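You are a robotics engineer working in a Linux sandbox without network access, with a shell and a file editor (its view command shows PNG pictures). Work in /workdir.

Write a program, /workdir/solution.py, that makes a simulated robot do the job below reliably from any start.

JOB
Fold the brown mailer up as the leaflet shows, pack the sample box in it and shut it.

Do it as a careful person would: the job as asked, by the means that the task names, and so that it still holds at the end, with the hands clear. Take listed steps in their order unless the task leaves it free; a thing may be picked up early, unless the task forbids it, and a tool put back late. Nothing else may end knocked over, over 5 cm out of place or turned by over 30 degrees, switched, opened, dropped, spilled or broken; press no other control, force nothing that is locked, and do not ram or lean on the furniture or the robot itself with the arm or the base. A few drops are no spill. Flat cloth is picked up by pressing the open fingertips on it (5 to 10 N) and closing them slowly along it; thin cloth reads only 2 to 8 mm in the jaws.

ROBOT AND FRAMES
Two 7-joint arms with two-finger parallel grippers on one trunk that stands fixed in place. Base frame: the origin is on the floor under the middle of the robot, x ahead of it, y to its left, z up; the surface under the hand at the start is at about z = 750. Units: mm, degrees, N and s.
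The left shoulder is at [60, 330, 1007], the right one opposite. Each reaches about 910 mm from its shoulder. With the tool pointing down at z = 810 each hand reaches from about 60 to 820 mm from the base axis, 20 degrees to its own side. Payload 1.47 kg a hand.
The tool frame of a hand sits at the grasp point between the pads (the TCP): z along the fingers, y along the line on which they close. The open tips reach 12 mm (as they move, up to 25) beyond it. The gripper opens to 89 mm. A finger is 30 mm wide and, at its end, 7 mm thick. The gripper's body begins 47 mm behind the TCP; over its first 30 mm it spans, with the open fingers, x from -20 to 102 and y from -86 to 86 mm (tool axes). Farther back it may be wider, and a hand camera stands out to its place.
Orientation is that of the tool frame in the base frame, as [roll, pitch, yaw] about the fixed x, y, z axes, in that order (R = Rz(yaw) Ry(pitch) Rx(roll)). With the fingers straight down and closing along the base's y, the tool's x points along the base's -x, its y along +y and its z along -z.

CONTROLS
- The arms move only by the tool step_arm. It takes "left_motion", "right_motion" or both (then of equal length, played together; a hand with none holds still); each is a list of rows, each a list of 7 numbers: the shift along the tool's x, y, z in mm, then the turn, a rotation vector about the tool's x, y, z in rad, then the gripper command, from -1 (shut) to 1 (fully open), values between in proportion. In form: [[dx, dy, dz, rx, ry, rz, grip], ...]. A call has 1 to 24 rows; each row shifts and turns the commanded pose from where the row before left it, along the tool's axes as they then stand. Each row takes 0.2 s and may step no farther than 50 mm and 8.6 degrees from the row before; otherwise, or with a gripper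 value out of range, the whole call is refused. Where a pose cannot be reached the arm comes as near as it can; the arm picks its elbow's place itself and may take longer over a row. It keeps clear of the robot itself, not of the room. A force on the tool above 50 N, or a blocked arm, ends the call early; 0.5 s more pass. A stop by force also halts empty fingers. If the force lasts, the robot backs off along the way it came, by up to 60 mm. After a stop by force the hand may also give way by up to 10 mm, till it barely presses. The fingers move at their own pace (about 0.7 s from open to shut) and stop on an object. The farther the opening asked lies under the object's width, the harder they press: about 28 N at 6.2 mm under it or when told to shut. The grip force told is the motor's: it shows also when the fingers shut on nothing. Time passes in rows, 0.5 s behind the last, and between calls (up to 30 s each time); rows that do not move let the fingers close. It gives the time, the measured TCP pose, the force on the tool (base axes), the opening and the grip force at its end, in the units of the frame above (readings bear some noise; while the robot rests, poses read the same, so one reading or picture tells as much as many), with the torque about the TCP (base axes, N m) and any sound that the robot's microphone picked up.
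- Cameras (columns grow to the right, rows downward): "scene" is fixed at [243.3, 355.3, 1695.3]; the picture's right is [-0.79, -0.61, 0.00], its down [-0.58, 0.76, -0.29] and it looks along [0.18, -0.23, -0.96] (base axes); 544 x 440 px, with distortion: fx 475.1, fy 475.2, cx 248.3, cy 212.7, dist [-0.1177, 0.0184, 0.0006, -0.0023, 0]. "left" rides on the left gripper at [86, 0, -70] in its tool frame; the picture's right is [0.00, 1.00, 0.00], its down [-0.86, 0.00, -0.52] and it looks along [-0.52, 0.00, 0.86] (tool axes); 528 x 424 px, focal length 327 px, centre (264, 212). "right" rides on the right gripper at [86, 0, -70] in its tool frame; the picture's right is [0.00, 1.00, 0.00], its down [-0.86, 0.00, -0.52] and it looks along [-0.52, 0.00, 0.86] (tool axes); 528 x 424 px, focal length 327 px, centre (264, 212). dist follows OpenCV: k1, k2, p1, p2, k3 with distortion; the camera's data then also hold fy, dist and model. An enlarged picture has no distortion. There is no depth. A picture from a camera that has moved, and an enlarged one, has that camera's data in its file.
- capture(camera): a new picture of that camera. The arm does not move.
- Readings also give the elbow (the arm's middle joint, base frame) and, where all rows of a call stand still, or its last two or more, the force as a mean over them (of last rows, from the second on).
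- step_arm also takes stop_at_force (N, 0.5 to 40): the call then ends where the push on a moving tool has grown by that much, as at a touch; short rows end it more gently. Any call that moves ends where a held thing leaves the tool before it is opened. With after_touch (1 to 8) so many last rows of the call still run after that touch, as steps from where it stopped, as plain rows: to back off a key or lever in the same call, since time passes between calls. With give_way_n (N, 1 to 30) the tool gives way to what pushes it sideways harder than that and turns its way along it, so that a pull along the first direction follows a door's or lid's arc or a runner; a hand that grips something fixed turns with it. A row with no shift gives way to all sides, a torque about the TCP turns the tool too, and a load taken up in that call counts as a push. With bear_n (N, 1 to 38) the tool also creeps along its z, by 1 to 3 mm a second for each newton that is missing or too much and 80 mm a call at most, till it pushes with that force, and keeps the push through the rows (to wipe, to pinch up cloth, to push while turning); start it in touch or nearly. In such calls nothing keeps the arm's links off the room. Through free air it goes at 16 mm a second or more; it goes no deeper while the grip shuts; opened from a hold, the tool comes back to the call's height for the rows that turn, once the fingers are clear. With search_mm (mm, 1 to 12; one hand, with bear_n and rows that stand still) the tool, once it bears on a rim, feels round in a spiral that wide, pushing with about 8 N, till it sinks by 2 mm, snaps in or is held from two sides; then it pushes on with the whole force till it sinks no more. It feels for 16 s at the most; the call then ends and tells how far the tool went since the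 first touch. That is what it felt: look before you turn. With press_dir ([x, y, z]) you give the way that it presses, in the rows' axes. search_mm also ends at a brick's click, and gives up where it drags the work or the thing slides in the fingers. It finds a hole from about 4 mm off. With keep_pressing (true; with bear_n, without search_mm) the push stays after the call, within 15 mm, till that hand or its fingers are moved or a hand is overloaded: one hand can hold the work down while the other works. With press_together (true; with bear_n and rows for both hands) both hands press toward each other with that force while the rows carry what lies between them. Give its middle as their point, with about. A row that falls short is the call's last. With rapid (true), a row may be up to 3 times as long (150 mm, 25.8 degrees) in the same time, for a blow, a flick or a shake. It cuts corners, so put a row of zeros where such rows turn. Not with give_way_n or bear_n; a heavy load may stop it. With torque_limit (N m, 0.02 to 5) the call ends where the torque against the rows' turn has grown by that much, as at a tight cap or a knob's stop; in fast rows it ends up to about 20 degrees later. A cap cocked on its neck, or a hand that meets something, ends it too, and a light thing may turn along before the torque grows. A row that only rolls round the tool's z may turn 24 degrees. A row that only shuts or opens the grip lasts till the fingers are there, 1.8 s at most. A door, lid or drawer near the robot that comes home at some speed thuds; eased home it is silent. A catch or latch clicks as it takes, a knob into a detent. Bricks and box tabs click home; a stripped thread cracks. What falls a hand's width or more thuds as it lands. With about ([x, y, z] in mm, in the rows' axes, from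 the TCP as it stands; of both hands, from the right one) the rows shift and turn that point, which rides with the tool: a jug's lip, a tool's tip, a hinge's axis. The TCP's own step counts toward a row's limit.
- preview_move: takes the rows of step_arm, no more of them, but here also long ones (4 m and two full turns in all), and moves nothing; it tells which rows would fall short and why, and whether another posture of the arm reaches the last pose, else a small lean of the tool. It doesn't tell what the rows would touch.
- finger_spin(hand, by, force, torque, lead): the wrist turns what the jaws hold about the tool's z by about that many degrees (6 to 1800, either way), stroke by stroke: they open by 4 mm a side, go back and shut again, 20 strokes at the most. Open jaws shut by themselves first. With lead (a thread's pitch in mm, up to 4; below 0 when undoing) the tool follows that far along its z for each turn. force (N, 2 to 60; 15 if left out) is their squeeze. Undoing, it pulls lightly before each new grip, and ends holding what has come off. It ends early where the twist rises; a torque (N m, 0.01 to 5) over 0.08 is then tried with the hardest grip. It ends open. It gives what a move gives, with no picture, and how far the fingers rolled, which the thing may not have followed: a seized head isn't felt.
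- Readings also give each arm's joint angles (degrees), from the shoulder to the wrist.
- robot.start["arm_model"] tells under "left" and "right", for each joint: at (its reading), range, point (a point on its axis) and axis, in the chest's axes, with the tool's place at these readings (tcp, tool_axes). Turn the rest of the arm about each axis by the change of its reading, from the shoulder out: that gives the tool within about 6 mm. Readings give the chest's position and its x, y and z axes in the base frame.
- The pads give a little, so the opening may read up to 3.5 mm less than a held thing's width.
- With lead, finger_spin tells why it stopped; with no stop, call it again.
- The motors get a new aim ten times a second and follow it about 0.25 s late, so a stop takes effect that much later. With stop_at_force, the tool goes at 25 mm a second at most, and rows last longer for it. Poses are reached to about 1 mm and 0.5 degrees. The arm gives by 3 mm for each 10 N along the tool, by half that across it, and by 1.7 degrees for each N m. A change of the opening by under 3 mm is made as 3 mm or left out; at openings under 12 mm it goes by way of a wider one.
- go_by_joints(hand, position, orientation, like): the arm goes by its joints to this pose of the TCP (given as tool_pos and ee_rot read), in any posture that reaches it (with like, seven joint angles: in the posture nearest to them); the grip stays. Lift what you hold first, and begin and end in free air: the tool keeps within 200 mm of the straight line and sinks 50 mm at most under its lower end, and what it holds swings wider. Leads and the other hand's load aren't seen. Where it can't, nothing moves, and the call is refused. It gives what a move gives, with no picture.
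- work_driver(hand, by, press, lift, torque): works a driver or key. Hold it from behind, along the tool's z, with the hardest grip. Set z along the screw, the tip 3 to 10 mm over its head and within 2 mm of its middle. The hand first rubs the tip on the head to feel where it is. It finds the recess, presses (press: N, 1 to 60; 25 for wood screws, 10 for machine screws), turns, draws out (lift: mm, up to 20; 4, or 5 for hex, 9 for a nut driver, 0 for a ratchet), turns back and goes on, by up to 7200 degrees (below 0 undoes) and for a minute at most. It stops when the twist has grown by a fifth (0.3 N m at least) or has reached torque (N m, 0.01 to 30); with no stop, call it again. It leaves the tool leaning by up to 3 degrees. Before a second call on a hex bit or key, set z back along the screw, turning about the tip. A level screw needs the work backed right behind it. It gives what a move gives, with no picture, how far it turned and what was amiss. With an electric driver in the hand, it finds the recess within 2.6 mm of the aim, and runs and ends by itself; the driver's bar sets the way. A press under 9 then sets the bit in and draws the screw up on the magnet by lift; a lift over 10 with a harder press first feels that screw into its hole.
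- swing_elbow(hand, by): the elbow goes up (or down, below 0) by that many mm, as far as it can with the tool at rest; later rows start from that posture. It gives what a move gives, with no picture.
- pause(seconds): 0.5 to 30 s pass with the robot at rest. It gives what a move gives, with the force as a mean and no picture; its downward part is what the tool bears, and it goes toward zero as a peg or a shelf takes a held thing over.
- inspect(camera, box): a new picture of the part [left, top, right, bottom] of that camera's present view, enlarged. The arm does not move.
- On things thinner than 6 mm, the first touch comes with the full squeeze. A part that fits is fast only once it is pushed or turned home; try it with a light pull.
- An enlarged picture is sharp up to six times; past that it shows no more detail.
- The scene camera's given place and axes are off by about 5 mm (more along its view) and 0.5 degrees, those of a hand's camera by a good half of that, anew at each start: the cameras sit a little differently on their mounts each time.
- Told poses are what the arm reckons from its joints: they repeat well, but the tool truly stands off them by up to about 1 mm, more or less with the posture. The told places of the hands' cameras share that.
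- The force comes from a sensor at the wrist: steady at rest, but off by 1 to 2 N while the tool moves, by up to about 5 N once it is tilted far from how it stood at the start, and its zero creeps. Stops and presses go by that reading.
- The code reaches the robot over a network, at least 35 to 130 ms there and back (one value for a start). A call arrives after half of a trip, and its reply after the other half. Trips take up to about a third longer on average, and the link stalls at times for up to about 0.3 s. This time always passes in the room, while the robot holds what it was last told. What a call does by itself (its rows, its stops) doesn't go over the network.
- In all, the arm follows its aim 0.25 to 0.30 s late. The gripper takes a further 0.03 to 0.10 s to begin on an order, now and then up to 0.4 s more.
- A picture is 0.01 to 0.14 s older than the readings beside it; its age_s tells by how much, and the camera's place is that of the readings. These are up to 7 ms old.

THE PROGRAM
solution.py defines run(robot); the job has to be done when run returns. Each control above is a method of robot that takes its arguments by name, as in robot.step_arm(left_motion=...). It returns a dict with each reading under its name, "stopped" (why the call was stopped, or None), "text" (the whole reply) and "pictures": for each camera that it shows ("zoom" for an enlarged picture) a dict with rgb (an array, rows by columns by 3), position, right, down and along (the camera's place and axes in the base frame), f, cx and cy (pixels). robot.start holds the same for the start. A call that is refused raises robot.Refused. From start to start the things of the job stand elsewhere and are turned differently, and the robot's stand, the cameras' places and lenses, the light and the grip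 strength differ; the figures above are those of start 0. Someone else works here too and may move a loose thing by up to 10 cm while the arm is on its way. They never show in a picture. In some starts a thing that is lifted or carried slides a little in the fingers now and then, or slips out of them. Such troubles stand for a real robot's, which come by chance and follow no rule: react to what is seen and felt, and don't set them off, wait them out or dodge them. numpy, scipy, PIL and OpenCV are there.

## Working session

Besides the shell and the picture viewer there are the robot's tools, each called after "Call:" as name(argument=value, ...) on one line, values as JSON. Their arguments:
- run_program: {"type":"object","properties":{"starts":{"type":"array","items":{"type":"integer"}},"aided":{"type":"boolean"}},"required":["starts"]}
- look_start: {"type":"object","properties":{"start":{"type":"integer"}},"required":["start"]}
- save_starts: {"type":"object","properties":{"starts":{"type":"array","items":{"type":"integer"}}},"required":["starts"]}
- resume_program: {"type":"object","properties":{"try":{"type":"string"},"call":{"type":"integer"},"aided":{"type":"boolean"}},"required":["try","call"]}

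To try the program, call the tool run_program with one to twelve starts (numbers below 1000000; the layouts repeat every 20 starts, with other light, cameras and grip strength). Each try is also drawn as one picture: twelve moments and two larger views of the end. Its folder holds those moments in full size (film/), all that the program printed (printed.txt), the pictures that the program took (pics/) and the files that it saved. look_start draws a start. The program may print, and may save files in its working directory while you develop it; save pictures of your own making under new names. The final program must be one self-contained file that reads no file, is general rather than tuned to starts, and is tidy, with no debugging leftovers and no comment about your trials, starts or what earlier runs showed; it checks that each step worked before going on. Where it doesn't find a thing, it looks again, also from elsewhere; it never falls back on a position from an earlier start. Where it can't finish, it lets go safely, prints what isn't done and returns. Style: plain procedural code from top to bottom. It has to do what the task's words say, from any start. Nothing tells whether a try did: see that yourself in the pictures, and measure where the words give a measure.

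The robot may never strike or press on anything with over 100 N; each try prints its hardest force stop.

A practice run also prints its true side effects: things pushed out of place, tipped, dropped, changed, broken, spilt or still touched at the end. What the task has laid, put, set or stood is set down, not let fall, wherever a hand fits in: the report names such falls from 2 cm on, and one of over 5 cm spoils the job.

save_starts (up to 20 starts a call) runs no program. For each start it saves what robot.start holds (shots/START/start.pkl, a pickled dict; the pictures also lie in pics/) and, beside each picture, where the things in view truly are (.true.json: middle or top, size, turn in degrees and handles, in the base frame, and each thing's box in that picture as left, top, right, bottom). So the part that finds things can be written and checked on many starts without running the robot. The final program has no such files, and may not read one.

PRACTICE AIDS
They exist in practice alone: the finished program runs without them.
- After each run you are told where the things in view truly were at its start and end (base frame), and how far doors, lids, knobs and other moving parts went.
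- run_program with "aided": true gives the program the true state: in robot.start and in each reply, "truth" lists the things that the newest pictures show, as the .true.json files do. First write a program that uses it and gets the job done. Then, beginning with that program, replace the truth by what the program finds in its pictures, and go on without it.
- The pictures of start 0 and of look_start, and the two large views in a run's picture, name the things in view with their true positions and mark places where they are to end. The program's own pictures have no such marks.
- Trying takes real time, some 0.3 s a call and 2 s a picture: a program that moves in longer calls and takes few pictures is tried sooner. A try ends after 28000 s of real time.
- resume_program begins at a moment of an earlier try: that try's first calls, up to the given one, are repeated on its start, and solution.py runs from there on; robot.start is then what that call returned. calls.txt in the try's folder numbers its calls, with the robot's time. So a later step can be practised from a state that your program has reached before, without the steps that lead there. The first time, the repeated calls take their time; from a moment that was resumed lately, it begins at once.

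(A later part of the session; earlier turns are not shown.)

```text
truly, parts that move: brown mailer left front ear turns from 90 (shut) to 0 (open) degrees: -0 at the start, -62.3 to 162.4 on the way, 89.5 at the end; brown mailer left outer wall turns from 90 (shut) to 0 (open) degrees: -0 at the start, -0 to 90.6 on the way, 89.5 at the end; brown mailer left wall top turns from 90 (shut) to 0 (open) degrees: 0 at the start, -0.7 to 98.4 on the way, 93 at the end; brown mailer left inner wall turns from 90 (shut) to 0 (open) degrees: 0 at the start, 0 to 110.1 on the way, 86.3 at the end; brown mailer left back ear turns from 90 (shut) to 0 (open) degrees: 0 at the start, -58.7 to 159.9 on the way, 89.5 at the end; brown mailer front wall turns from 90 (shut) to 0 (open) degrees: 0 at the start, 0 to 155.8 on the way, 89.3 at the end; brown mailer back wall turns from 90 (shut) to 0 (open) degrees: -0 at the start, -0 to 156 on the way, 91.1 at the end; brown mailer right inner wall turns from 90 (shut) to 0 (open) degrees: 0 at the start, 0 to 109.5 on the way, 90.7 at the end
The mailer is folded, packed and shut.

start 113: the program ran to its end; ended at 1571 s after 707 calls; force stops 0; side effects: none; picture: runs/091_start113/film.png
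truly, at the start (base frame, mm): brown mailer middle [385.0, 144.0, 751.0], turned -17.0 degrees; sample box middle [545.0, -68.0, 763.0], turned -155.0 degrees; brown mailer inside top [386.0, 148.0, 753.0], turned -17.0 degrees; brown mailer lid middle [432.0, 301.0, 751.0], turned to -0.0 degrees (shut 90.0, open 0.0); brown mailer tuck flap middle [454.0, 376.0, 751.0], turned to -0.0 degrees (shut 90.0, open 0.0); brown mailer back wall middle [409.0, 223.0, 751.0], turned to -0.0 degrees (shut 90.0, open 0.0); brown mailer left lid wing middle [331.0, 333.0, 751.0], turned to 0.0 degrees (shut 90.0, open 0.0); brown mailer left back ear middle [294.0, 256.0, 751.0], turned to 0.0 degrees (shut 90.0, open 0.0); brown mailer right lid wing middle [534.0, 272.0, 751.0], turned to 0.0 degrees (shut 90.0, open 0.0); brown mailer right back ear middle [523.0, 188.0, 751.0], turned to 0.0 degrees (shut 90.0, open 0.0); brown mailer left outer wall middle [265.0, 180.0, 751.0], turned to -0.0 degrees (shut 90.0, open 0.0); brown mailer right front ear middle [476.0, 31.0, 751.0], turned to -0.0 degrees (shut 90.0, open 0.0); brown mailer front wall middle [361.0, 64.0, 751.0], turned to 0.0 degrees (shut 90.0, open 0.0); brown mailer left wall top middle [236.0, 188.0, 751.0], turned to -0.0 degrees (shut 90.0, open 0.0); brown mailer right outer wall middle [504.0, 108.0, 751.0], turned to -0.0 degrees (shut 90.0, open 0.0); brown mailer left inner wall middle [208.0, 197.0, 751.0], turned to -0.0 degrees (shut 90.0, open 0.0)
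truly, at the end (base frame, mm): brown mailer left wall top middle [381.0, 91.0, 804.0], turned to 93.1 degrees (shut 90.0, open 0.0); brown mailer right wall top middle [384.0, -99.0, 805.0], turned to 90.5 degrees (shut 90.0, open 0.0); brown mailer left outer wall middle [381.0, 95.0, 778.0], turned to 89.5 degrees (shut 90.0, open 0.0); brown mailer left lid wing middle [381.0, 81.0, 783.0], turned to 96.2 degrees (shut 90.0, open 0.0); brown mailer right outer wall middle [384.0, -102.0, 778.0], turned to 89.5 degrees (shut 90.0, open 0.0); brown mailer right lid wing middle [384.0, -89.0, 783.0], turned to 96.9 degrees (shut 90.0, open 0.0); brown mailer left inner wall middle [381.0, 87.0, 778.0], turned to 86.2 degrees (shut 90.0, open 0.0); brown mailer right inner wall middle [384.0, -95.0, 778.0], turned to 88.7 degrees (shut 90.0, open 0.0); brown mailer lid middle [383.0, -4.0, 802.0], turned to 91.3 degrees (shut 90.0, open 0.0); brown mailer front wall middle [326.0, -5.0, 778.0], turned to 89.3 degrees (shut 90.0, open 0.0); brown mailer tuck flap middle [329.0, -5.0, 777.0], turned to 88.2 degrees (shut 90.0, open 0.0); brown mailer back wall middle [439.0, -3.0, 778.0], turned to 91.1 degrees (shut 90.0, open 0.0)
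truly, parts that move: brown mailer lid turns from 90 (shut) to 0 (open) degrees: -0 at the start, -64.3 to 91.3 on the way, 91.3 at the end; brown mailer tuck flap turns from 90 (shut) to 0 (open) degrees: -0 at the start, -0.1 to 113.6 on the way, 88.2 at the end; brown mailer back wall turns from 90 (shut) to 0 (open) degrees: -0 at the start, -0.1 to 156.7 on the way, 91.1 at the end; brown mailer left lid wing turns from 90 (shut) to 0 (open) degrees: 0 at the start, 0 to 161.1 on the way, 96.2 at the end; brown mailer left back ear turns from 90 (shut) to 0 (open) degrees: 0 at the start, -60.8 to 159.6 on the way, 89.5 at the end; brown mailer right lid wing turns from 90 (shut) to 0 (open) degrees: 0 at the start, 0 to 161.9 on the way, 96.9 at the end; brown mailer right back ear turns from 90 (shut) to 0 (open) degrees: 0 at the start, -60.8 to 160.3 on the way, 89.5 at the end; brown mailer left outer wall turns from 90 (shut) to 0 (open) degrees: -0 at the start, -0 to 90.6 on the way, 89.5 at the end
The mailer is folded, packed and shut.

start 114: the program ran to its end; ended at 1569 s after 726 calls; force stops 0; side effects: none; picture: runs/091_start114/film.png
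truly, at the start (base frame, mm): brown mailer middle [452.0, 137.0, 751.0], turned 125.0 degrees; sample box middle [297.0, -151.0, 763.0], turned -169.0 degrees; brown mailer inside top [449.0, 135.0, 753.0], turned 125.0 degrees; brown mailer right outer wall middle [380.0, 239.0, 751.0], turned to -0.0 degrees (shut 90.0, open 0.0); brown mailer left lid wing middle [378.0, -45.0, 751.0], turned to 0.0 degrees (shut 90.0, open 0.0); brown mailer right wall top middle [363.0, 264.0, 751.0], turned to 0.0 degrees (shut 90.0, open 0.0); brown mailer right front ear middle [450.0, 282.0, 751.0], turned to -0.0 degrees (shut 90.0, open 0.0); brown mailer right back ear middle [316.0, 188.0, 751.0], turned to 0.0 degrees (shut 90.0, open 0.0); brown mailer front wall middle [520.0, 185.0, 751.0], turned to 0.0 degrees (shut 90.0, open 0.0); brown mailer right inner wall middle [346.0, 287.0, 751.0], turned to 0.0 degrees (shut 90.0, open 0.0); brown mailer back wall middle [384.0, 89.0, 751.0], turned to -0.0 degrees (shut 90.0, open 0.0); brown mailer left back ear middle [455.0, -8.0, 751.0], turned to 0.0 degrees (shut 90.0, open 0.0); brown mailer tuck flap middle [255.0, -3.0, 751.0], turned to -0.0 degrees (shut 90.0, open 0.0); brown mailer lid middle [318.0, 42.0, 751.0], turned to -0.0 degrees (shut 90.0, open 0.0); brown mailer right lid wing middle [255.0, 128.0, 751.0], turned to 0.0 degrees (shut 90.0, open 0.0); brown mailer left outer wall middle [524.0, 35.0, 751.0], turned to -0.0 degrees (shut 90.0, open 0.0)
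truly, at the end (base frame, mm): brown mailer right wall top middle [392.0, -94.0, 805.0], turned to 90.1 degrees (shut 90.0, open 0.0); brown mailer left wall top middle [388.0, 96.0, 804.0], turned to 92.8 degrees (shut 90.0, open 0.0); brown mailer right outer wall middle [392.0, -98.0, 778.0], turned to 89.5 degrees (shut 90.0, open 0.0); brown mailer right lid wing middle [392.0, -84.0, 783.0], turned to 97.9 degrees (shut 90.0, open 0.0); brown mailer left outer wall middle [388.0, 99.0, 778.0], turned to 89.5 degrees (shut 90.0, open 0.0); brown mailer left lid wing middle [388.0, 86.0, 783.0], turned to 95.3 degrees (shut 90.0, open 0.0); brown mailer right inner wall middle [392.0, -91.0, 778.0], turned to 89.1 degrees (shut 90.0, open 0.0); brown mailer left inner wall middle [388.0, 92.0, 778.0], turned to 86.4 degrees (shut 90.0, open 0.0); brown mailer lid middle [390.0, 1.0, 802.0], turned to 91.3 degrees (shut 90.0, open 0.0); brown mailer front wall middle [333.0, -1.0, 778.0], turned to 89.3 degrees (shut 90.0, open 0.0); brown mailer tuck flap middle [336.0, -1.0, 777.0], turned to 88.2 degrees (shut 90.0, open 0.0); brown mailer back wall middle [446.0, 2.0, 778.0], turned to 91.1 degrees (shut 90.0, open 0.0)
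truly, parts that move: brown mailer right outer wall turns from 90 (shut) to 0 (open) degrees: -0 at the start, -0 to 90.5 on the way, 89.5 at the end; brown mailer left lid wing turns from 90 (shut) to 0 (open) degrees: 0 at the start, 0 to 160 on the way, 95.3 at the end; brown mailer right wall top turns from 90 (shut) to 0 (open) degrees: 0 at the start, -0.7 to 98.5 on the way, 90.1 at the end; brown mailer right front ear turns from 90 (shut) to 0 (open) degrees: -0 at the start, -58.1 to 162.8 on the way, 89.5 at the end; brown mailer right back ear turns from 90 (shut) to 0 (open) degrees: 0 at the start, -62.3 to 162.1 on the way, 89.5 at the end; brown mailer front wall turns from 90 (shut) to 0 (open) degrees: 0 at the start, -0.1 to 154.5 on the way, 89.3 at the end; brown mailer right inner wall turns from 90 (shut) to 0 (open) degrees: 0 at the start, 0 to 105.3 on the way, 89.1 at the end; brown mailer back wall turns from 90 (shut) to 0 (open) degrees: -0 at the start, -0 to 157.1 on the way, 91.1 at the end
The mailer is folded, packed and shut.

start 115: the program ran to its end; ended at 1531 s after 707 calls; force stops 0; side effects: none; picture: runs/091_start115/film.png
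truly, at the start (base frame, mm): brown mailer middle [548.0, 136.0, 751.0], turned -35.0 degrees; sample box middle [529.0, -91.0, 763.0], turned -50.0 degrees; brown mailer inside top [550.0, 139.0, 753.0], turned -35.0 degrees; brown mailer left back ear middle [496.0, 271.0, 751.0], turned to 0.0 degrees (shut 90.0, open 0.0); brown mailer left outer wall middle [445.0, 207.0, 751.0], turned to -0.0 degrees (shut 90.0, open 0.0); brown mailer left wall top middle [420.0, 224.0, 751.0], turned to 0.0 degrees (shut 90.0, open 0.0); brown mailer left inner wall middle [396.0, 241.0, 751.0], turned to 0.0 degrees (shut 90.0, open 0.0); brown mailer left lid wing middle [555.0, 333.0, 751.0], turned to 0.0 degrees (shut 90.0, open 0.0); brown mailer back wall middle [595.0, 204.0, 751.0], turned to -0.0 degrees (shut 90.0, open 0.0); brown mailer left front ear middle [403.0, 137.0, 751.0], turned to -0.0 degrees (shut 90.0, open 0.0); brown mailer lid middle [641.0, 271.0, 751.0], turned to -0.0 degrees (shut 90.0, open 0.0); brown mailer front wall middle [501.0, 68.0, 751.0], turned to 0.0 degrees (shut 90.0, open 0.0); brown mailer right front ear middle [600.0, 1.0, 751.0], turned to -0.0 degrees (shut 90.0, open 0.0); brown mailer tuck flap middle [685.0, 335.0, 751.0], turned to -0.0 degrees (shut 90.0, open 0.0); brown mailer right back ear middle [693.0, 135.0, 751.0], turned to 0.0 degrees (shut 90.0, open 0.0); brown mailer right lid wing middle [729.0, 212.0, 751.0], turned to 0.0 degrees (shut 90.0, open 0.0)
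truly, at the end (base frame, mm): brown mailer left wall top middle [435.0, 92.0, 805.0], turned to 88.8 degrees (shut 90.0, open 0.0); brown mailer right wall top middle [449.0, -97.0, 805.0], turned to 88.1 degrees (shut 90.0, open 0.0); brown mailer left outer wall middle [435.0, 96.0, 778.0], turned to 89.5 degrees (shut 90.0, open 0.0); brown mailer left lid wing middle [436.0, 82.0, 783.0], turned to 95.6 degrees (shut 90.0, open 0.0); brown mailer right lid wing middle [448.0, -87.0, 783.0], turned to 96.9 degrees (shut 90.0, open 0.0); brown mailer right outer wall middle [449.0, -101.0, 778.0], turned to 89.5 degrees (shut 90.0, open 0.0); brown mailer left inner wall middle [435.0, 89.0, 779.0], turned to 90.4 degrees (shut 90.0, open 0.0); brown mailer right inner wall middle [449.0, -94.0, 779.0], turned to 91.1 degrees (shut 90.0, open 0.0); brown mailer lid middle [443.0, -2.0, 802.0], turned to 91.3 degrees (shut 90.0, open 0.0); brown mailer front wall middle [385.0, -7.0, 778.0], turned to 89.3 degrees (shut 90.0, open 0.0); brown mailer tuck flap middle [388.0, -6.0, 777.0], turned to 88.2 degrees (shut 90.0, open 0.0); brown mailer back wall middle [498.0, 2.0, 778.0], turned to 91.1 degrees (shut 90.0, open 0.0)
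truly, parts that move: brown mailer left back ear turns from 90 (shut) to 0 (open) degrees: 0 at the start, -62.4 to 159.1 on the way, 89.5 at the end; brown mailer left outer wall turns from 90 (shut) to 0 (open) degrees: -0 at the start, -0 to 90.5 on the way, 89.5 at the end; brown mailer left wall top turns from 90 (shut) to 0 (open) degrees: 0 at the start, -0.8 to 98.6 on the way, 88.8 at the end; brown mailer left inner wall turns from 90 (shut) to 0 (open) degrees: 0 at the start, 0 to 108.3 on the way, 90.4 at the end; brown mailer left lid wing turns from 90 (shut) to 0 (open) degrees: 0 at the start, 0 to 159.8 on the way, 95.6 at the end; brown mailer back wall turns from 90 (shut) to 0 (open) degrees: -0 at the start, -0 to 157.2 on the way, 91.1 at the end; brown mailer left front ear turns from 90 (shut) to 0 (open) degrees: -0 at the start, -61.3 to 163.5 on the way, 89.5 at the end; brown mailer lid turns from 90 (shut) to 0 (open) degrees: -0 at the start, -63.3 to 91.3 on the way, 91.3 at the end
The mailer is folded, packed and shut.

start 116: the program ran to its end; ended at 1528 s after 715 calls; force stops 0; side effects: none; picture: runs/091_start116/film.png
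truly, at the start (base frame, mm): brown mailer middle [513.0, 147.0, 751.0], turned 154.0 degrees; sample box middle [508.0, -210.0, 763.0], turned 102.0 degrees; brown mailer inside top [511.0, 144.0, 753.0], turned 154.0 degrees; brown mailer tuck flap middle [405.0, -70.0, 751.0], turned to -0.0 degrees (shut 90.0, open 0.0); brown mailer left lid wing middle [535.0, -49.0, 751.0], turned to 0.0 degrees (shut 90.0, open 0.0); brown mailer lid middle [440.0, 0.0, 751.0], turned to -0.0 degrees (shut 90.0, open 0.0); brown mailer right wall top middle [374.0, 216.0, 751.0], turned to 0.0 degrees (shut 90.0, open 0.0); brown mailer right outer wall middle [401.0, 203.0, 751.0], turned to -0.0 degrees (shut 90.0, open 0.0); brown mailer right inner wall middle [348.0, 229.0, 751.0], turned to 0.0 degrees (shut 90.0, open 0.0); brown mailer right front ear middle [442.0, 273.0, 751.0], turned to -0.0 degrees (shut 90.0, open 0.0); brown mailer right back ear middle [369.0, 127.0, 751.0], turned to 0.0 degrees (shut 90.0, open 0.0); brown mailer right lid wing middle [344.0, 46.0, 751.0], turned to 0.0 degrees (shut 90.0, open 0.0); brown mailer front wall middle [550.0, 221.0, 751.0], turned to 0.0 degrees (shut 90.0, open 0.0); brown mailer left back ear middle [584.0, 21.0, 751.0], turned to 0.0 degrees (shut 90.0, open 0.0); brown mailer back wall middle [476.0, 73.0, 751.0], turned to -0.0 degrees (shut 90.0, open 0.0); brown mailer left outer wall middle [625.0, 92.0, 751.0], turned to -0.0 degrees (shut 90.0, open 0.0)
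truly, at the end (base frame, mm): brown mailer left wall top middle [444.0, 96.0, 805.0], turned to 87.6 degrees (shut 90.0, open 0.0); brown mailer right wall top middle [444.0, -95.0, 805.0], turned to 87.3 degrees (shut 90.0, open 0.0); brown mailer left outer wall middle [444.0, 99.0, 778.0], turned to 89.5 degrees (shut 90.0, open 0.0); brown mailer left lid wing middle [444.0, 86.0, 783.0], turned to 96.2 degrees (shut 90.0, open 0.0); brown mailer right outer wall middle [444.0, -98.0, 778.0], turned to 89.5 degrees (shut 90.0, open 0.0); brown mailer right lid wing middle [444.0, -84.0, 783.0], turned to 96.8 degrees (shut 90.0, open 0.0); brown mailer left inner wall middle [444.0, 92.0, 779.0], turned to 91.7 degrees (shut 90.0, open 0.0); brown mailer right inner wall middle [444.0, -91.0, 779.0], turned to 92.0 degrees (shut 90.0, open 0.0); brown mailer lid middle [444.0, 1.0, 802.0], turned to 91.2 degrees (shut 90.0, open 0.0); brown mailer front wall middle [387.0, 1.0, 778.0], turned to 89.3 degrees (shut 90.0, open 0.0); brown mailer tuck flap middle [390.0, 1.0, 777.0], turned to 88.3 degrees (shut 90.0, open 0.0); brown mailer back wall middle [500.0, 1.0, 778.0], turned to 91.2 degrees (shut 90.0, open 0.0)
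truly, parts that move: brown mailer tuck flap turns from 90 (shut) to 0 (open) degrees: -0 at the start, -0 to 112.7 on the way, 88.3 at the end; brown mailer left lid wing turns from 90 (shut) to 0 (open) degrees: 0 at the start, 0 to 161.1 on the way, 96.2 at the end; brown mailer lid turns from 90 (shut) to 0 (open) degrees: -0 at the start, -62.3 to 91.2 on the way, 91.2 at the end; brown mailer right wall top turns from 90 (shut) to 0 (open) degrees: 0 at the start, -0.7 to 98.8 on the way, 87.3 at the end; brown mailer right outer wall turns from 90 (shut) to 0 (open) degrees: -0 at the start, -0 to 90.7 on the way, 89.5 at the end; brown mailer right inner wall turns from 90 (shut) to 0 (open) degrees: 0 at the start, 0 to 108.9 on the way, 92 at the end; brown mailer right front ear turns from 90 (shut) to 0 (open) degrees: -0 at the start, -57.3 to 163.3 on the way, 90 at the end; brown mailer right back ear turns from 90 (shut) to 0 (open) degrees: 0 at the start, -59.6 to 161.8 on the way, 89.5 at the end
The mailer is folded, packed and shut.

start 117: the program ran to its end; ended at 1622 s after 737 calls; force stops 0; side effects: none; picture: runs/091_start117/film.png
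truly, at the start (base frame, mm): brown mailer middle [570.0, 117.0, 751.0], turned -44.0 degrees; sample box middle [572.0, -208.0, 763.0], turned -152.0 degrees; brown mailer inside top [572.0, 120.0, 753.0], turned -44.0 degrees; brown mailer left inner wall middle [438.0, 246.0, 751.0], turned to 0.0 degrees (shut 90.0, open 0.0); brown mailer left wall top middle [459.0, 225.0, 751.0], turned to 0.0 degrees (shut 90.0, open 0.0); brown mailer left outer wall middle [480.0, 204.0, 751.0], turned to -0.0 degrees (shut 90.0, open 0.0); brown mailer left front ear middle [427.0, 142.0, 751.0], turned to -0.0 degrees (shut 90.0, open 0.0); brown mailer left back ear middle [541.0, 259.0, 751.0], turned to 0.0 degrees (shut 90.0, open 0.0); brown mailer front wall middle [512.0, 58.0, 751.0], turned to 0.0 degrees (shut 90.0, open 0.0); brown mailer right front ear middle [598.0, -25.0, 751.0], turned to -0.0 degrees (shut 90.0, open 0.0); brown mailer back wall middle [628.0, 177.0, 751.0], turned to -0.0 degrees (shut 90.0, open 0.0); brown mailer left lid wing middle [609.0, 310.0, 751.0], turned to 0.0 degrees (shut 90.0, open 0.0); brown mailer lid middle [684.0, 235.0, 751.0], turned to -0.0 degrees (shut 90.0, open 0.0); brown mailer right outer wall middle [659.0, 30.0, 751.0], turned to -0.0 degrees (shut 90.0, open 0.0); brown mailer right wall top middle [681.0, 9.0, 751.0], turned to 0.0 degrees (shut 90.0, open 0.0); brown mailer right inner wall middle [702.0, -11.0, 751.0], turned to 0.0 degrees (shut 90.0, open 0.0)
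truly, at the end (base frame, mm): brown mailer left wall top middle [487.0, 93.0, 805.0], turned to 86.5 degrees (shut 90.0, open 0.0); brown mailer right wall top middle [499.0, -97.0, 805.0], turned to 86.2 degrees (shut 90.0, open 0.0); brown mailer left outer wall middle [487.0, 96.0, 778.0], turned to 89.5 degrees (shut 90.0, open 0.0); brown mailer left lid wing middle [488.0, 83.0, 783.0], turned to 96.1 degrees (shut 90.0, open 0.0); brown mailer left inner wall middle [487.0, 89.0, 779.0], turned to 92.8 degrees (shut 90.0, open 0.0); brown mailer right lid wing middle [498.0, -86.0, 783.0], turned to 97.2 degrees (shut 90.0, open 0.0); brown mailer right outer wall middle [499.0, -100.0, 778.0], turned to 89.5 degrees (shut 90.0, open 0.0); brown mailer right inner wall middle [499.0, -93.0, 779.0], turned to 93.0 degrees (shut 90.0, open 0.0); brown mailer lid middle [494.0, -2.0, 802.0], turned to 91.3 degrees (shut 90.0, open 0.0); brown mailer front wall middle [436.0, -5.0, 778.0], turned to 89.3 degrees (shut 90.0, open 0.0); brown mailer tuck flap middle [439.0, -5.0, 777.0], turned to 88.2 degrees (shut 90.0, open 0.0); brown mailer back wall middle [549.0, 2.0, 778.0], turned to 91.2 degrees (shut 90.0, open 0.0)
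truly, parts that move: brown mailer left inner wall turns from 90 (shut) to 0 (open) degrees: 0 at the start, 0 to 109.2 on the way, 92.8 at the end; brown mailer left wall top turns from 90 (shut) to 0 (open) degrees: 0 at the start, -0.8 to 98.8 on the way, 86.5 at the end; brown mailer left outer wall turns from 90 (shut) to 0 (open) degrees: -0 at the start, -0 to 90.6 on the way, 89.5 at the end; brown mailer left front ear turns from 90 (shut) to 0 (open) degrees: -0 at the start, -58.1 to 163.2 on the way, 89.5 at the end; brown mailer left back ear turns from 90 (shut) to 0 (open) degrees: 0 at the start, -58.8 to 160.2 on the way, 89.5 at the end; brown mailer front wall turns from 90 (shut) to 0 (open) degrees: 0 at the start, -0.1 to 154.7 on the way, 89.3 at the end; brown mailer right front ear turns from 90 (shut) to 0 (open) degrees: -0 at the start, -58.1 to 160 on the way, 89.5 at the end; brown mailer back wall turns from 90 (shut) to 0 (open) degrees: -0 at the start, -0 to 156.1 on the way, 91.2 at the end
Trouble: the sample box is not in the fingers
The mailer is folded, packed and shut.

start 118: the program ran to its end; ended at 1571 s after 726 calls; force stops 0; side effects: none; picture: runs/091_start118/film.png
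truly, at the start (base frame, mm): brown mailer middle [593.0, 237.0, 751.0], turned -26.0 degrees; sample box middle [523.0, -159.0, 763.0], turned -91.0 degrees; brown mailer inside top [595.0, 241.0, 753.0], turned -26.0 degrees; brown mailer left back ear middle [523.0, 364.0, 751.0], turned to 0.0 degrees (shut 90.0, open 0.0); brown mailer left lid wing middle [572.0, 433.0, 751.0], turned to 0.0 degrees (shut 90.0, open 0.0); brown mailer back wall middle [630.0, 312.0, 751.0], turned to -0.0 degrees (shut 90.0, open 0.0); brown mailer left outer wall middle [481.0, 293.0, 751.0], turned to -0.0 degrees (shut 90.0, open 0.0); brown mailer lid middle [667.0, 384.0, 751.0], turned to -0.0 degrees (shut 90.0, open 0.0); brown mailer left wall top middle [455.0, 306.0, 751.0], turned to 0.0 degrees (shut 90.0, open 0.0); brown mailer left inner wall middle [428.0, 319.0, 751.0], turned to 0.0 degrees (shut 90.0, open 0.0); brown mailer tuck flap middle [701.0, 454.0, 751.0], turned to -0.0 degrees (shut 90.0, open 0.0); brown mailer left front ear middle [450.0, 217.0, 751.0], turned to -0.0 degrees (shut 90.0, open 0.0); brown mailer front wall middle [557.0, 163.0, 751.0], turned to 0.0 degrees (shut 90.0, open 0.0); brown mailer right lid wing middle [762.0, 338.0, 751.0], turned to 0.0 degrees (shut 90.0, open 0.0); brown mailer right back ear middle [737.0, 257.0, 751.0], turned to 0.0 degrees (shut 90.0, open 0.0); brown mailer right outer wall middle [705.0, 182.0, 751.0], turned to -0.0 degrees (shut 90.0, open 0.0)
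truly, at the end (base frame, mm): brown mailer left wall top middle [492.0, 97.0, 805.0], turned to 87.5 degrees (shut 90.0, open 0.0); brown mailer right wall top middle [495.0, -94.0, 805.0], turned to 87.4 degrees (shut 90.0, open 0.0); brown mailer left outer wall middle [492.0, 100.0, 778.0], turned to 89.5 degrees (shut 90.0, open 0.0); brown mailer left lid wing middle [492.0, 86.0, 783.0], turned to 96.3 degrees (shut 90.0, open 0.0); brown mailer left inner wall middle [492.0, 93.0, 779.0], turned to 91.7 degrees (shut 90.0, open 0.0); brown mailer right outer wall middle [495.0, -97.0, 778.0], turned to 89.5 degrees (shut 90.0, open 0.0); brown mailer right lid wing middle [495.0, -83.0, 783.0], turned to 97.5 degrees (shut 90.0, open 0.0); brown mailer right inner wall middle [495.0, -90.0, 779.0], turned to 91.8 degrees (shut 90.0, open 0.0); brown mailer lid middle [494.0, 2.0, 802.0], turned to 91.3 degrees (shut 90.0, open 0.0); brown mailer front wall middle [437.0, 1.0, 778.0], turned to 89.3 degrees (shut 90.0, open 0.0); brown mailer tuck flap middle [440.0, 1.0, 777.0], turned to 88.2 degrees (shut 90.0, open 0.0); brown mailer back wall middle [549.0, 3.0, 778.0], turned to 91.1 degrees (shut 90.0, open 0.0)
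truly, parts that move: brown mailer left back ear turns from 90 (shut) to 0 (open) degrees: 0 at the start, -60.5 to 162.1 on the way, 89.5 at the end; brown mailer left lid wing turns from 90 (shut) to 0 (open) degrees: 0 at the start, 0 to 161.3 on the way, 96.3 at the end; brown mailer back wall turns from 90 (shut) to 0 (open) degrees: -0 at the start, -0 to 156.6 on the way, 91.1 at the end; brown mailer left outer wall turns from 90 (shut) to 0 (open) degrees: -0 at the start, -0 to 90.5 on the way, 89.5 at the end; brown mailer lid turns from 90 (shut) to 0 (open) degrees: -0 at the start, -63.4 to 91.3 on the way, 91.3 at the end; brown mailer left wall top turns from 90 (shut) to 0 (open) degrees: 0 at the start, -0.7 to 98.4 on the way, 87.5 at the end; brown mailer left inner wall turns from 90 (shut) to 0 (open) degrees: 0 at the start, 0 to 109.9 on the way, 91.7 at the end; brown mailer tuck flap turns from 90 (shut) to 0 (open) degrees: -0 at the start, -0.1 to 115.4 on the way, 88.2 at the end
The mailer is folded, packed and shut.

start 119: the program ran to its end; ended at 1589 s after 743 calls; force stops 0; side effects: none; picture: runs/091_start119/film.png
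truly, at the start (base frame, mm): brown mailer middle [460.0, 232.0, 751.0], turned -9.0 degrees; sample box middle [445.0, -5.0, 763.0], turned -178.0 degrees; brown mailer inside top [461.0, 235.0, 753.0], turned -9.0 degrees; brown mailer tuck flap middle [497.0, 471.0, 751.0], turned to -0.0 degrees (shut 90.0, open 0.0); brown mailer lid middle [485.0, 394.0, 751.0], turned to -0.0 degrees (shut 90.0, open 0.0); brown mailer left lid wing middle [380.0, 412.0, 751.0], turned to 0.0 degrees (shut 90.0, open 0.0); brown mailer front wall middle [447.0, 150.0, 751.0], turned to 0.0 degrees (shut 90.0, open 0.0); brown mailer back wall middle [473.0, 314.0, 751.0], turned to -0.0 degrees (shut 90.0, open 0.0); brown mailer right front ear middle [566.0, 133.0, 751.0], turned to -0.0 degrees (shut 90.0, open 0.0); brown mailer left back ear middle [354.0, 330.0, 751.0], turned to 0.0 degrees (shut 90.0, open 0.0); brown mailer right lid wing middle [590.0, 379.0, 751.0], turned to 0.0 degrees (shut 90.0, open 0.0); brown mailer left front ear middle [329.0, 169.0, 751.0], turned to -0.0 degrees (shut 90.0, open 0.0); brown mailer right back ear middle [591.0, 294.0, 751.0], turned to 0.0 degrees (shut 90.0, open 0.0); brown mailer right outer wall middle [584.0, 213.0, 751.0], turned to -0.0 degrees (shut 90.0, open 0.0); brown mailer left outer wall middle [336.0, 251.0, 751.0], turned to -0.0 degrees (shut 90.0, open 0.0); brown mailer right wall top middle [613.0, 208.0, 751.0], turned to 0.0 degrees (shut 90.0, open 0.0)
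truly, at the end (base frame, mm): brown mailer right wall top middle [428.0, -96.0, 805.0], turned to 88.8 degrees (shut 90.0, open 0.0); brown mailer left wall top middle [421.0, 95.0, 805.0], turned to 89.5 degrees (shut 90.0, open 0.0); brown mailer right outer wall middle [428.0, -99.0, 778.0], turned to 89.5 degrees (shut 90.0, open 0.0); brown mailer right lid wing middle [428.0, -85.0, 783.0], turned to 97.3 degrees (shut 90.0, open 0.0); brown mailer left outer wall middle [421.0, 98.0, 778.0], turned to 89.5 degrees (shut 90.0, open 0.0); brown mailer left lid wing middle [422.0, 85.0, 783.0], turned to 95.1 degrees (shut 90.0, open 0.0); brown mailer right inner wall middle [428.0, -92.0, 779.0], turned to 90.4 degrees (shut 90.0, open 0.0); brown mailer left inner wall middle [422.0, 91.0, 779.0], turned to 89.7 degrees (shut 90.0, open 0.0); brown mailer lid middle [425.0, -1.0, 802.0], turned to 91.3 degrees (shut 90.0, open 0.0); brown mailer front wall middle [368.0, -3.0, 778.0], turned to 89.3 degrees (shut 90.0, open 0.0); brown mailer tuck flap middle [371.0, -2.0, 777.0], turned to 88.2 degrees (shut 90.0, open 0.0); brown mailer back wall middle [481.0, 1.0, 778.0], turned to 91.1 degrees (shut 90.0, open 0.0)
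truly, parts that move: brown mailer tuck flap turns from 90 (shut) to 0 (open) degrees: -0 at the start, -0 to 111.9 on the way, 88.2 at the end; brown mailer lid turns from 90 (shut) to 0 (open) degrees: -0 at the start, -63.1 to 91.3 on the way, 91.3 at the end; brown mailer left lid wing turns from 90 (shut) to 0 (open) degrees: 0 at the start, 0 to 159.5 on the way, 95.1 at the end; brown mailer front wall turns from 90 (shut) to 0 (open) degrees: 0 at the start, 0 to 155.6 on the way, 89.3 at the end; brown mailer back wall turns from 90 (shut) to 0 (open) degrees: -0 at the start, -0 to 156.3 on the way, 91.1 at the end; brown mailer right front ear turns from 90 (shut) to 0 (open) degrees: -0 at the start, -60.9 to 163.6 on the way, 89.9 at the end; brown mailer left back ear turns from 90 (shut) to 0 (open) degrees: 0 at the start, -59.5 to 158.6 on the way, 89.5 at the end; brown mailer right lid wing turns from 90 (shut) to 0 (open) degrees: 0 at the start, 0 to 162.3 on the way, 97.3 at the end
Trouble: a finger came down on the sample box
The mailer is folded, packed and shut.
```

```bash
cd /workdir && cp solution.py bak/final_091.py && cp solution.py bak/final_ok.py && rm -rf bak/src_091 && cp -r src bak/src_091 && cat > dev/packed.py <<'E'
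import sys,glob,os
from PIL import Image, ImageDraw
runs=sorted(glob.glob(f'runs/{sys.argv[1]}_start*'))
W,H=264,212
sheet=Image.new('RGB',(W*5,H*2*((len(runs)+4)//5)))
for i,r in enumerate(runs):
    p=sorted(glob.glob(r+'/pics/*_left.png'))
    for k,f in enumerate((p[-2],p[-1])):
        im=Image.open(f).convert('RGB').crop((132,90,396,302)) if k==0 else Image.open(f).convert('RGB').resize((W,H))
        ImageDraw.Draw(im).text((3,3),r[-3:]+' '+os.path.basename(f),fill='yellow')
        sheet.paste(im,(W*(i%5),H*(2*(i//5)+k)))
sheet.save('dev/packed.png')
E
python dev/packed.py 091; for s in 110 111 117 119; do ls runs/091_start$s/pics/*.png | xargs -n1 basename | tr '\n' ' ' | sed 's/.png//g; s/_left/L/g; s/_right/R/g'; echo; echo; done
```

```text
000L 000R 000_scene 009L 011R 015L 016R 021R 040L 041R 046L 047R 051L 052R 091L 092R 099L 103L 106L 111R 114R 118R 163L 164R 190L 191R 205L 206R 246L 247R 280L 281R 320L 321R 358L 359R 390L 391R 435L 436R 485L 486R 526L 527R 562L 563R 592L 593R 620L 621R 649L 650R 656L 657R 661R 681L 682R 727L 728R 

000L 000R 000_scene 010L 011R 015L 016R 021R 035L 036R 041L 042R 047R 068L 069R 073L 074R 079L 080R 129L 130R 137L 141L 144L 149R 152R 155R 199L 200R 225L 226R 240L 241R 282L 283R 316L 317R 356L 357R 395L 396R 428L 429R 474L 475R 519L 520R 555L 556R 591L 592R 620L 621R 649L 650R 679L 680R 686L 687R 691R 710L 711R 755L 756R 

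000L 000R 000_scene 009L 010R 015L 016R 021R 039L 040R 045L 046R 051R 069L 070R 075L 076R 080L 081R 125L 126R 164L 165R 172L 175L 178L 183R 186R 189R 232L 233R 258L 259R 273L 274R 315L 316R 350L 351R 391L 392R 431L 432R 464L 465R 504L 505R 555L 556R 591L 592R 627L 628R 658L 659R 688L 689R 719L 720R 726L 727R 731R 751L 752R 797L 798R 

000L 000R 000_scene 010L 011R 016L 017R 022R 042L 043R 047L 048R 053L 054R 105L 106R 144L 145R 152L 155L 158L 163R 166R 169R 213L 214R 238L 239R 254L 255R 294L 295R 330L 331R 370L 371R 409L 410R 442L 443R 495L 496R 541L 542R 577L 578R 612L 613R 641L 642R 671L 672R 702L 703R 709L 710R 714R 724L 725R 731L 732R 736R 757L 758R 802L 803R 
```

View /workdir/dev/packed.png

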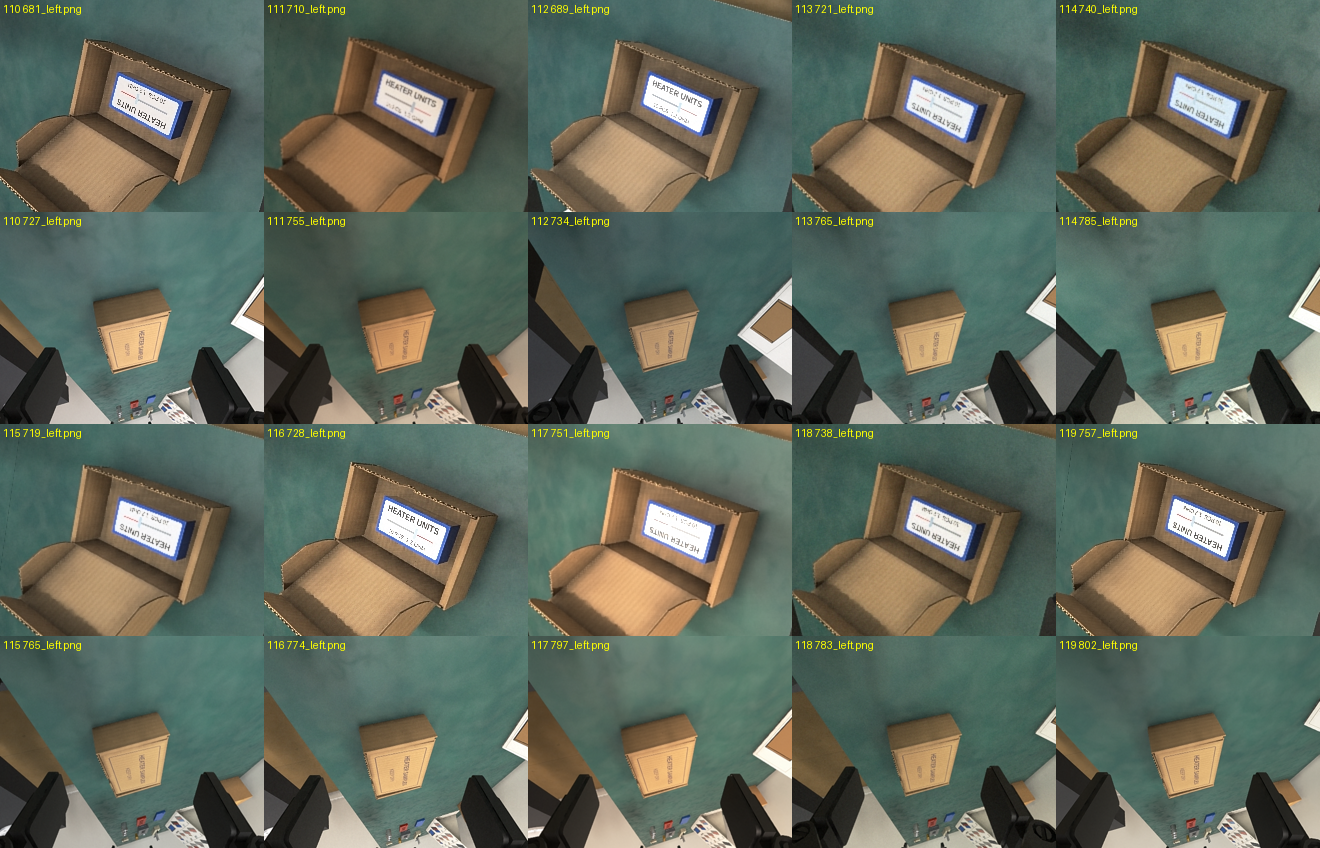

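```bash
cd /workdir && python - <<'E'
from PIL import Image, ImageDraw
S=[('111',['011','021','036','047']),('117',['010','021','040','051']),('119',['710','714','732','736'])]
W,H=330,265
sheet=Image.new('RGB',(W*4,H*3))
for j,(s,ns) in enumerate(S):
    for i,n in enumerate(ns):
        im=Image.open(f'runs/091_start{s}/pics/{n}_right.png').convert('RGB').resize((W,H)); ImageDraw.Draw(im).text((3,3),s+' '+n,fill='yellow'); sheet.paste(im,(W*i,H*j))
sheet.save('dev/troubles.png')
E
for s in 111 117; do sed -n 17,36p runs/091_start$s/calls.txt | tr '\n' ';'; echo; done; sed -n 19,36p runs/091_start110/calls.txt | tr '\n' ';'
```

```text
17 25.2 s step_arm;18 25.3 s capture;19 26.9 s step_arm;20 28.5 s step_arm;21 30.3 s step_arm;22 31.9 s step_arm;23 33.5 s step_arm;24 34.9 s go_by_joints;25 36.3 s step_arm;26 40.1 s go_by_joints;27 41.9 s step_arm;28 43.0 s pause;29 43.0 s capture;30 43.1 s capture;31 44.4 s go_by_joints;32 45.6 s go_by_joints;33 46.6 s pause;34 46.7 s capture;35 46.7 s capture;36 51.3 s go_by_joints;
17 20.0 s step_arm;18 20.1 s capture;19 21.8 s step_arm;20 23.5 s step_arm;21 25.3 s step_arm;22 26.4 s step_arm;23 29.9 s step_arm;24 31.8 s step_arm;25 33.4 s step_arm;26 35.1 s step_arm;27 36.5 s step_arm;28 38.4 s go_by_joints;29 40.3 s step_arm;30 41.7 s go_by_joints;31 42.9 s pause;32 43.0 s capture;33 43.1 s capture;34 44.5 s go_by_joints;35 45.8 s go_by_joints;36 46.9 s pause;
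19 22.2 s step_arm;20 23.9 s step_arm;21 25.7 s step_arm;22 26.8 s step_arm;23 29.6 s step_arm;24 35.2 s step_arm;25 36.9 s step_arm;26 38.9 s step_arm;27 40.5 s step_arm;28 42.5 s go_by_joints;29 44.4 s step_arm;30 45.6 s go_by_joints;31 46.7 s pause;32 46.8 s capture;33 47.0 s capture;34 48.5 s go_by_joints;35 49.7 s go_by_joints;36 50.8 s pause;
```

View /workdir/dev/troubles.png

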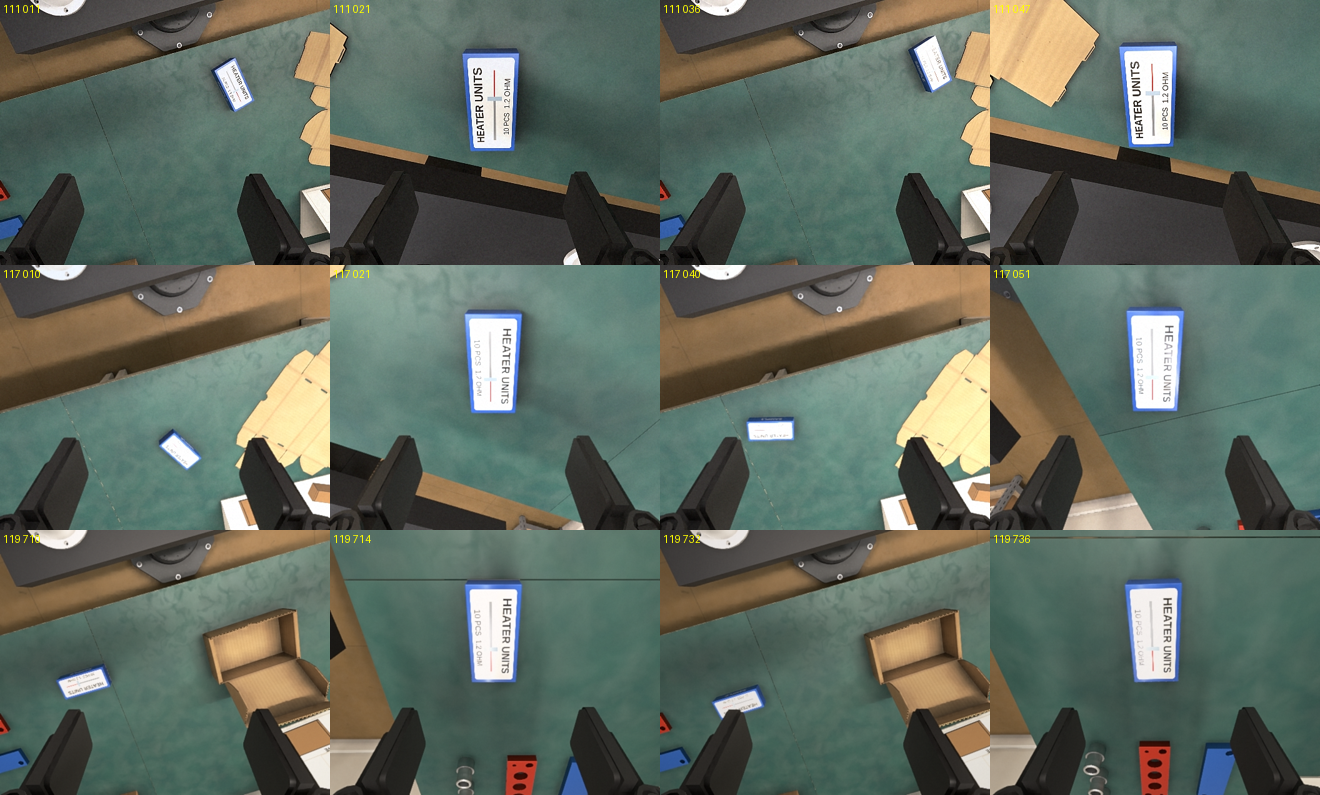

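```bash
cd /workdir && grep -nE '^.{126,}$' src/*.py | grep -vE ':\s*(trace|keep|compare)\('
```

```text
src/a_core.py:130:        count = int(np.ceil(max(np.linalg.norm(end[0] - start[0]) / mm, np.degrees(np.linalg.norm(swing)) / degrees, 1) - 1e-6))
src/a_core.py:184:        reply = noted(machine.step_arm(**{HAND[side] + "_motion": rows(aim[side], poses[side][first:first + 24]) for side in poses}, **options))
src/a_core.py:281:            noted(machine.go_by_joints(hand=HAND[side], position=position.tolist(), orientation=angles.tolist(), like=posture.tolist()))
src/b_see.py:21:                ("inner wall", hand + " wall top", 158, [(-54, 158), (54, 158), (-51, 209.7), (51, 209.7), (-41, 212.7), (41, 212.7)]),
src/b_see.py:22:                ("wing", "lid", 87, [(112.5, 87), (114, 93), (124, 109), (137, 120), (159, 131.3), (198, 131.3), (213, 87)])):
src/b_see.py:24:    return {name: (parent, vec(*crease, CARD / 2), vec(*axis, 0), np.array([(u, v, z) for u, v in outline for z in (0, CARD)]))
src/b_see.py:105:            nearby = [{**mailer, key: mailer[key] + sign * size} for key, size in (("x", step), ("y", step), ("yaw", step / 3)) for sign in (-1, 1)]
src/b_see.py:120:             for length in [np.linalg.norm(pixels[second] - pixels[first])] for part in np.arange(3, min(length, 600) - 2.5, 4) / length]
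src/b_see.py:193:            if len(cells) < 100 or cv2.contourArea(cv2.convexHull(cells)) < 4500 or not 0.05 < blue[labels == label].mean() < 0.85:
src/b_tplace.py:88:    white = np.any([cv2.morphologyEx(mapped([view], "white").astype(np.uint8), cv2.MORPH_OPEN, np.ones((3, 3))) for view in views], axis=0)
src/b_tplace.py:104:            stations = [start, vec(min(start[0], turning_x), *start[1:]), vec(turning_x, 0, yaw), vec(goal_x if abs(yaw) < 5 else turning_x, 0, yaw)]
src/b_tplace.py:124:    """The first stroke that is within reach and spares the leaflet: each hand's end and camera bearing, and the blank's places."""
src/b_tplace.py:129:        gaps = [clearance(corners({**mailer, "x": x - TURNING_POINT * cos(yaw), "y": y - TURNING_POINT * sin(yaw), "yaw": yaw}), foot) for x, y, yaw in some]
src/b_tplace.py:162:        return np.mean([(force(side) - at_rest[side]) @ vec(cos(place[2] + end), sin(place[2] + end), 0) for side, (end, _) in grips.items()])
src/b_tplace.py:210:        start = vec(mailer["x"] + TURNING_POINT * cos(mailer["yaw"]), mailer["y"] + TURNING_POINT * sin(mailer["yaw"]), wrap(mailer["yaw"]))
src/c_fold.py:78:    path = [on_arc(flap, angle, radius, -2, 14) for angle, radius in ((tilt - 10, 66), (tilt, 53), (60, 52), (80, 54), (100, 56), (115, 56))]
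src/c_fold.py:101:    path = [on_arc(flap, *key) for key in ((8, 62, -2, 6), (10, 48, -2, 6), (25, 47, -2, 6), (35, 47, -2, 6), (50, 47, -2, 6), (70, 49, -2, 6))]
src/c_fold.py:122:    keys = ((20, 176, -135, -15, -52), (20, 176, -66, -15, -52), (45, 178, -62, 0, -55), (70, 180, -58, 5, -55), (90, 180, -55, 15, -50),
src/c_fold.py:123:            (105, 160, -45, 25, -38), (120, 110, -35, 25, -22), (132, 44, -30, 24, -10), (140, 44, -30, 15, 0), (150, 44, -30, 15, 0))
src/c_fold.py:138:    point = vec(hinge[0] * end, hinge[1] * side, 0) + radius * vec(-end * sin(angle), side * cos(angle), 0) + CARD / 2 * normal
src/c_fold.py:146:        keys = ((-45, 45, 0, 42), (0, 40, 0, 40), (50, 40, -12, 35), (75, 40, -20, 25), (90, 40, -24, 18), (125, 40, -22, 8), (162, 42, -22, 0))
src/c_fold.py:148:        keys = ((-45, 42, -5, 10), (0, 40, -5, 10), (45, 42, -5, 10), (75, 48, 0, 10), (105, 28, 0, 5), (125, 33, 0, 0), (140, 40, 0, 0), (162, 42, 2, 0))
src/c_fold.py:169:    return against(vec(56.5, -40, CARD / 2) + 185 * vec(cos(angle), 0, sin(angle)) + CARD / 2 * normal, normal, leaning(-25, -10))
src/c_fold.py:177:                       (behind_lid(back - 8, 185, -40, 0, -10), behind_lid(88, 185, -40, 0, -10)) if back < 87.5 else (before_lid(back + 8), before_lid(88))):
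src/c_fold.py:201:    get_under(side, flap, (-32, -15 * side, -3, 20), [on_arc(flap, 30, 113, 38), over_side(side, 30, 48, 30), over_side(side, 110, 36, 32)])
src/c_fold.py:207:    go(side, *[over_side(side, *key) for key in ((5, 46, 30), (30, 48, 30), (55, 48, 30), (70, 24, 32), (90, 34, 32), (110, 36, 32))], mm=8, rest=2)
src/c_fold.py:218:    keys = ((128, 25, 55, 86), (100, 41, 55, 86), (100, 40, 55, 54), (100, 37, 42, 50), (100, 32, 30, 47), (100, 25, 15, 42), (100, 14, 5, 36), (100, 8, 0, 30))
src/d_lid.py:11:    keys = ((-30, 36, 5, 42), (0, 34, 0, 42), (50, 36, -12, 35), (75, 38, -20, 30), (90, 38, -24, 28), (125, 38, -24, 25), (160, 39, -24, 22), (172, 39, -24, 22))
src/d_lid.py:55:    return all(sampled(view["blue"] | view["white"], project(view, from_mailer(point)[None, None], mailer)) > 0.5 for view in seen)
src/d_lid.py:81:    path = [held(point) for point in ((-20, -190, 15), (-20, -190, 75), (-20, -70, 75), (-2, -55, 75), (-2, 0, 70), (-2, 0, CARD + 12))]
src/d_lid.py:101:    span = -20 * forward(lid) + CARD / 2 * forward(lid - 90) - radius * forward(lid + flap) - CARD / 2 * forward(lid + flap - 90)
src/d_lid.py:106:    return [on_lid(-52, 0, 80, -8), on_lid(-36, 0, 80, 13), on_lid(-18, 0, 80, 16), on_lid(0, 0, 80), on_lid(20, 0, 80), on_lid(38, -5, 80, 17),
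src/d_lid.py:107:            on_lid(54, -10, 80, 16), on_lid(54, -10, 44, 16), astride_lid(54, 75), astride_lid(54, 95), astride_lid(55, 114), astride_lid(63, 114), astride_lid(71, 112),
src/e_main.py:26:    achieve("crease the front wall", crease_front_wall, {"base": 43, "back wall": 0, "front wall": 25}, lambda: mailer["front wall"] > 12)
src/e_main.py:27:    achieve("tip the blank onto its base", tip_onto_base, {"base": 0, "back wall": 43, "front wall": 25}, lambda: mailer["base"] < 6)
src/e_main.py:29:    achieve("fold the front wall up", fold_front_wall, {"back wall": 38, "front wall": 90, "left front ear": -26, "right front ear": -26},
src/e_main.py:31:    achieve("fold the back wall up", fold_back_wall, {"back wall": 94, "left back ear": -36, "right back ear": -36, "front wall": 88},
src/e_main.py:38:        achieve(f"fold the {hand} ears in", lambda: fold_ears(side), {"back wall": 88, **ears}, lambda: min(mailer[name] for name in ears) > 60)
src/e_main.py:40:    achieve("set the walls upright", set_walls, {"back wall": 88}, lambda: mailer["front wall"] > 85 and 85.5 < mailer["back wall"] < 89.5)
src/e_main.py:46:        achieve(f"raise the {hand} side", lambda: raise_side(side), {"back wall": 88, **raised}, lambda: mailer[hand + " outer wall"] > 35)
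src/e_main.py:59:        achieve(f"fold the {hand} wing in", lambda: fold_wing(side), {hand + " wing": 100, "lid": 0}, lambda: mailer[hand + " wing"] > 84)
src/e_main.py:60:    achieve("fold the tuck flap over", fold_tuck_flap, {"lid": -36, "tuck flap": 62}, lambda: mailer["tuck flap"] > 45 and mailer["lid"] < -20)
src/e_main.py:78:    achieve("shut the lid", shut_lid, {"lid": 90, "tuck flap": 90}, lambda: min(mailer["lid"], mailer["tuck flap"]) > 80, stand_low)
```

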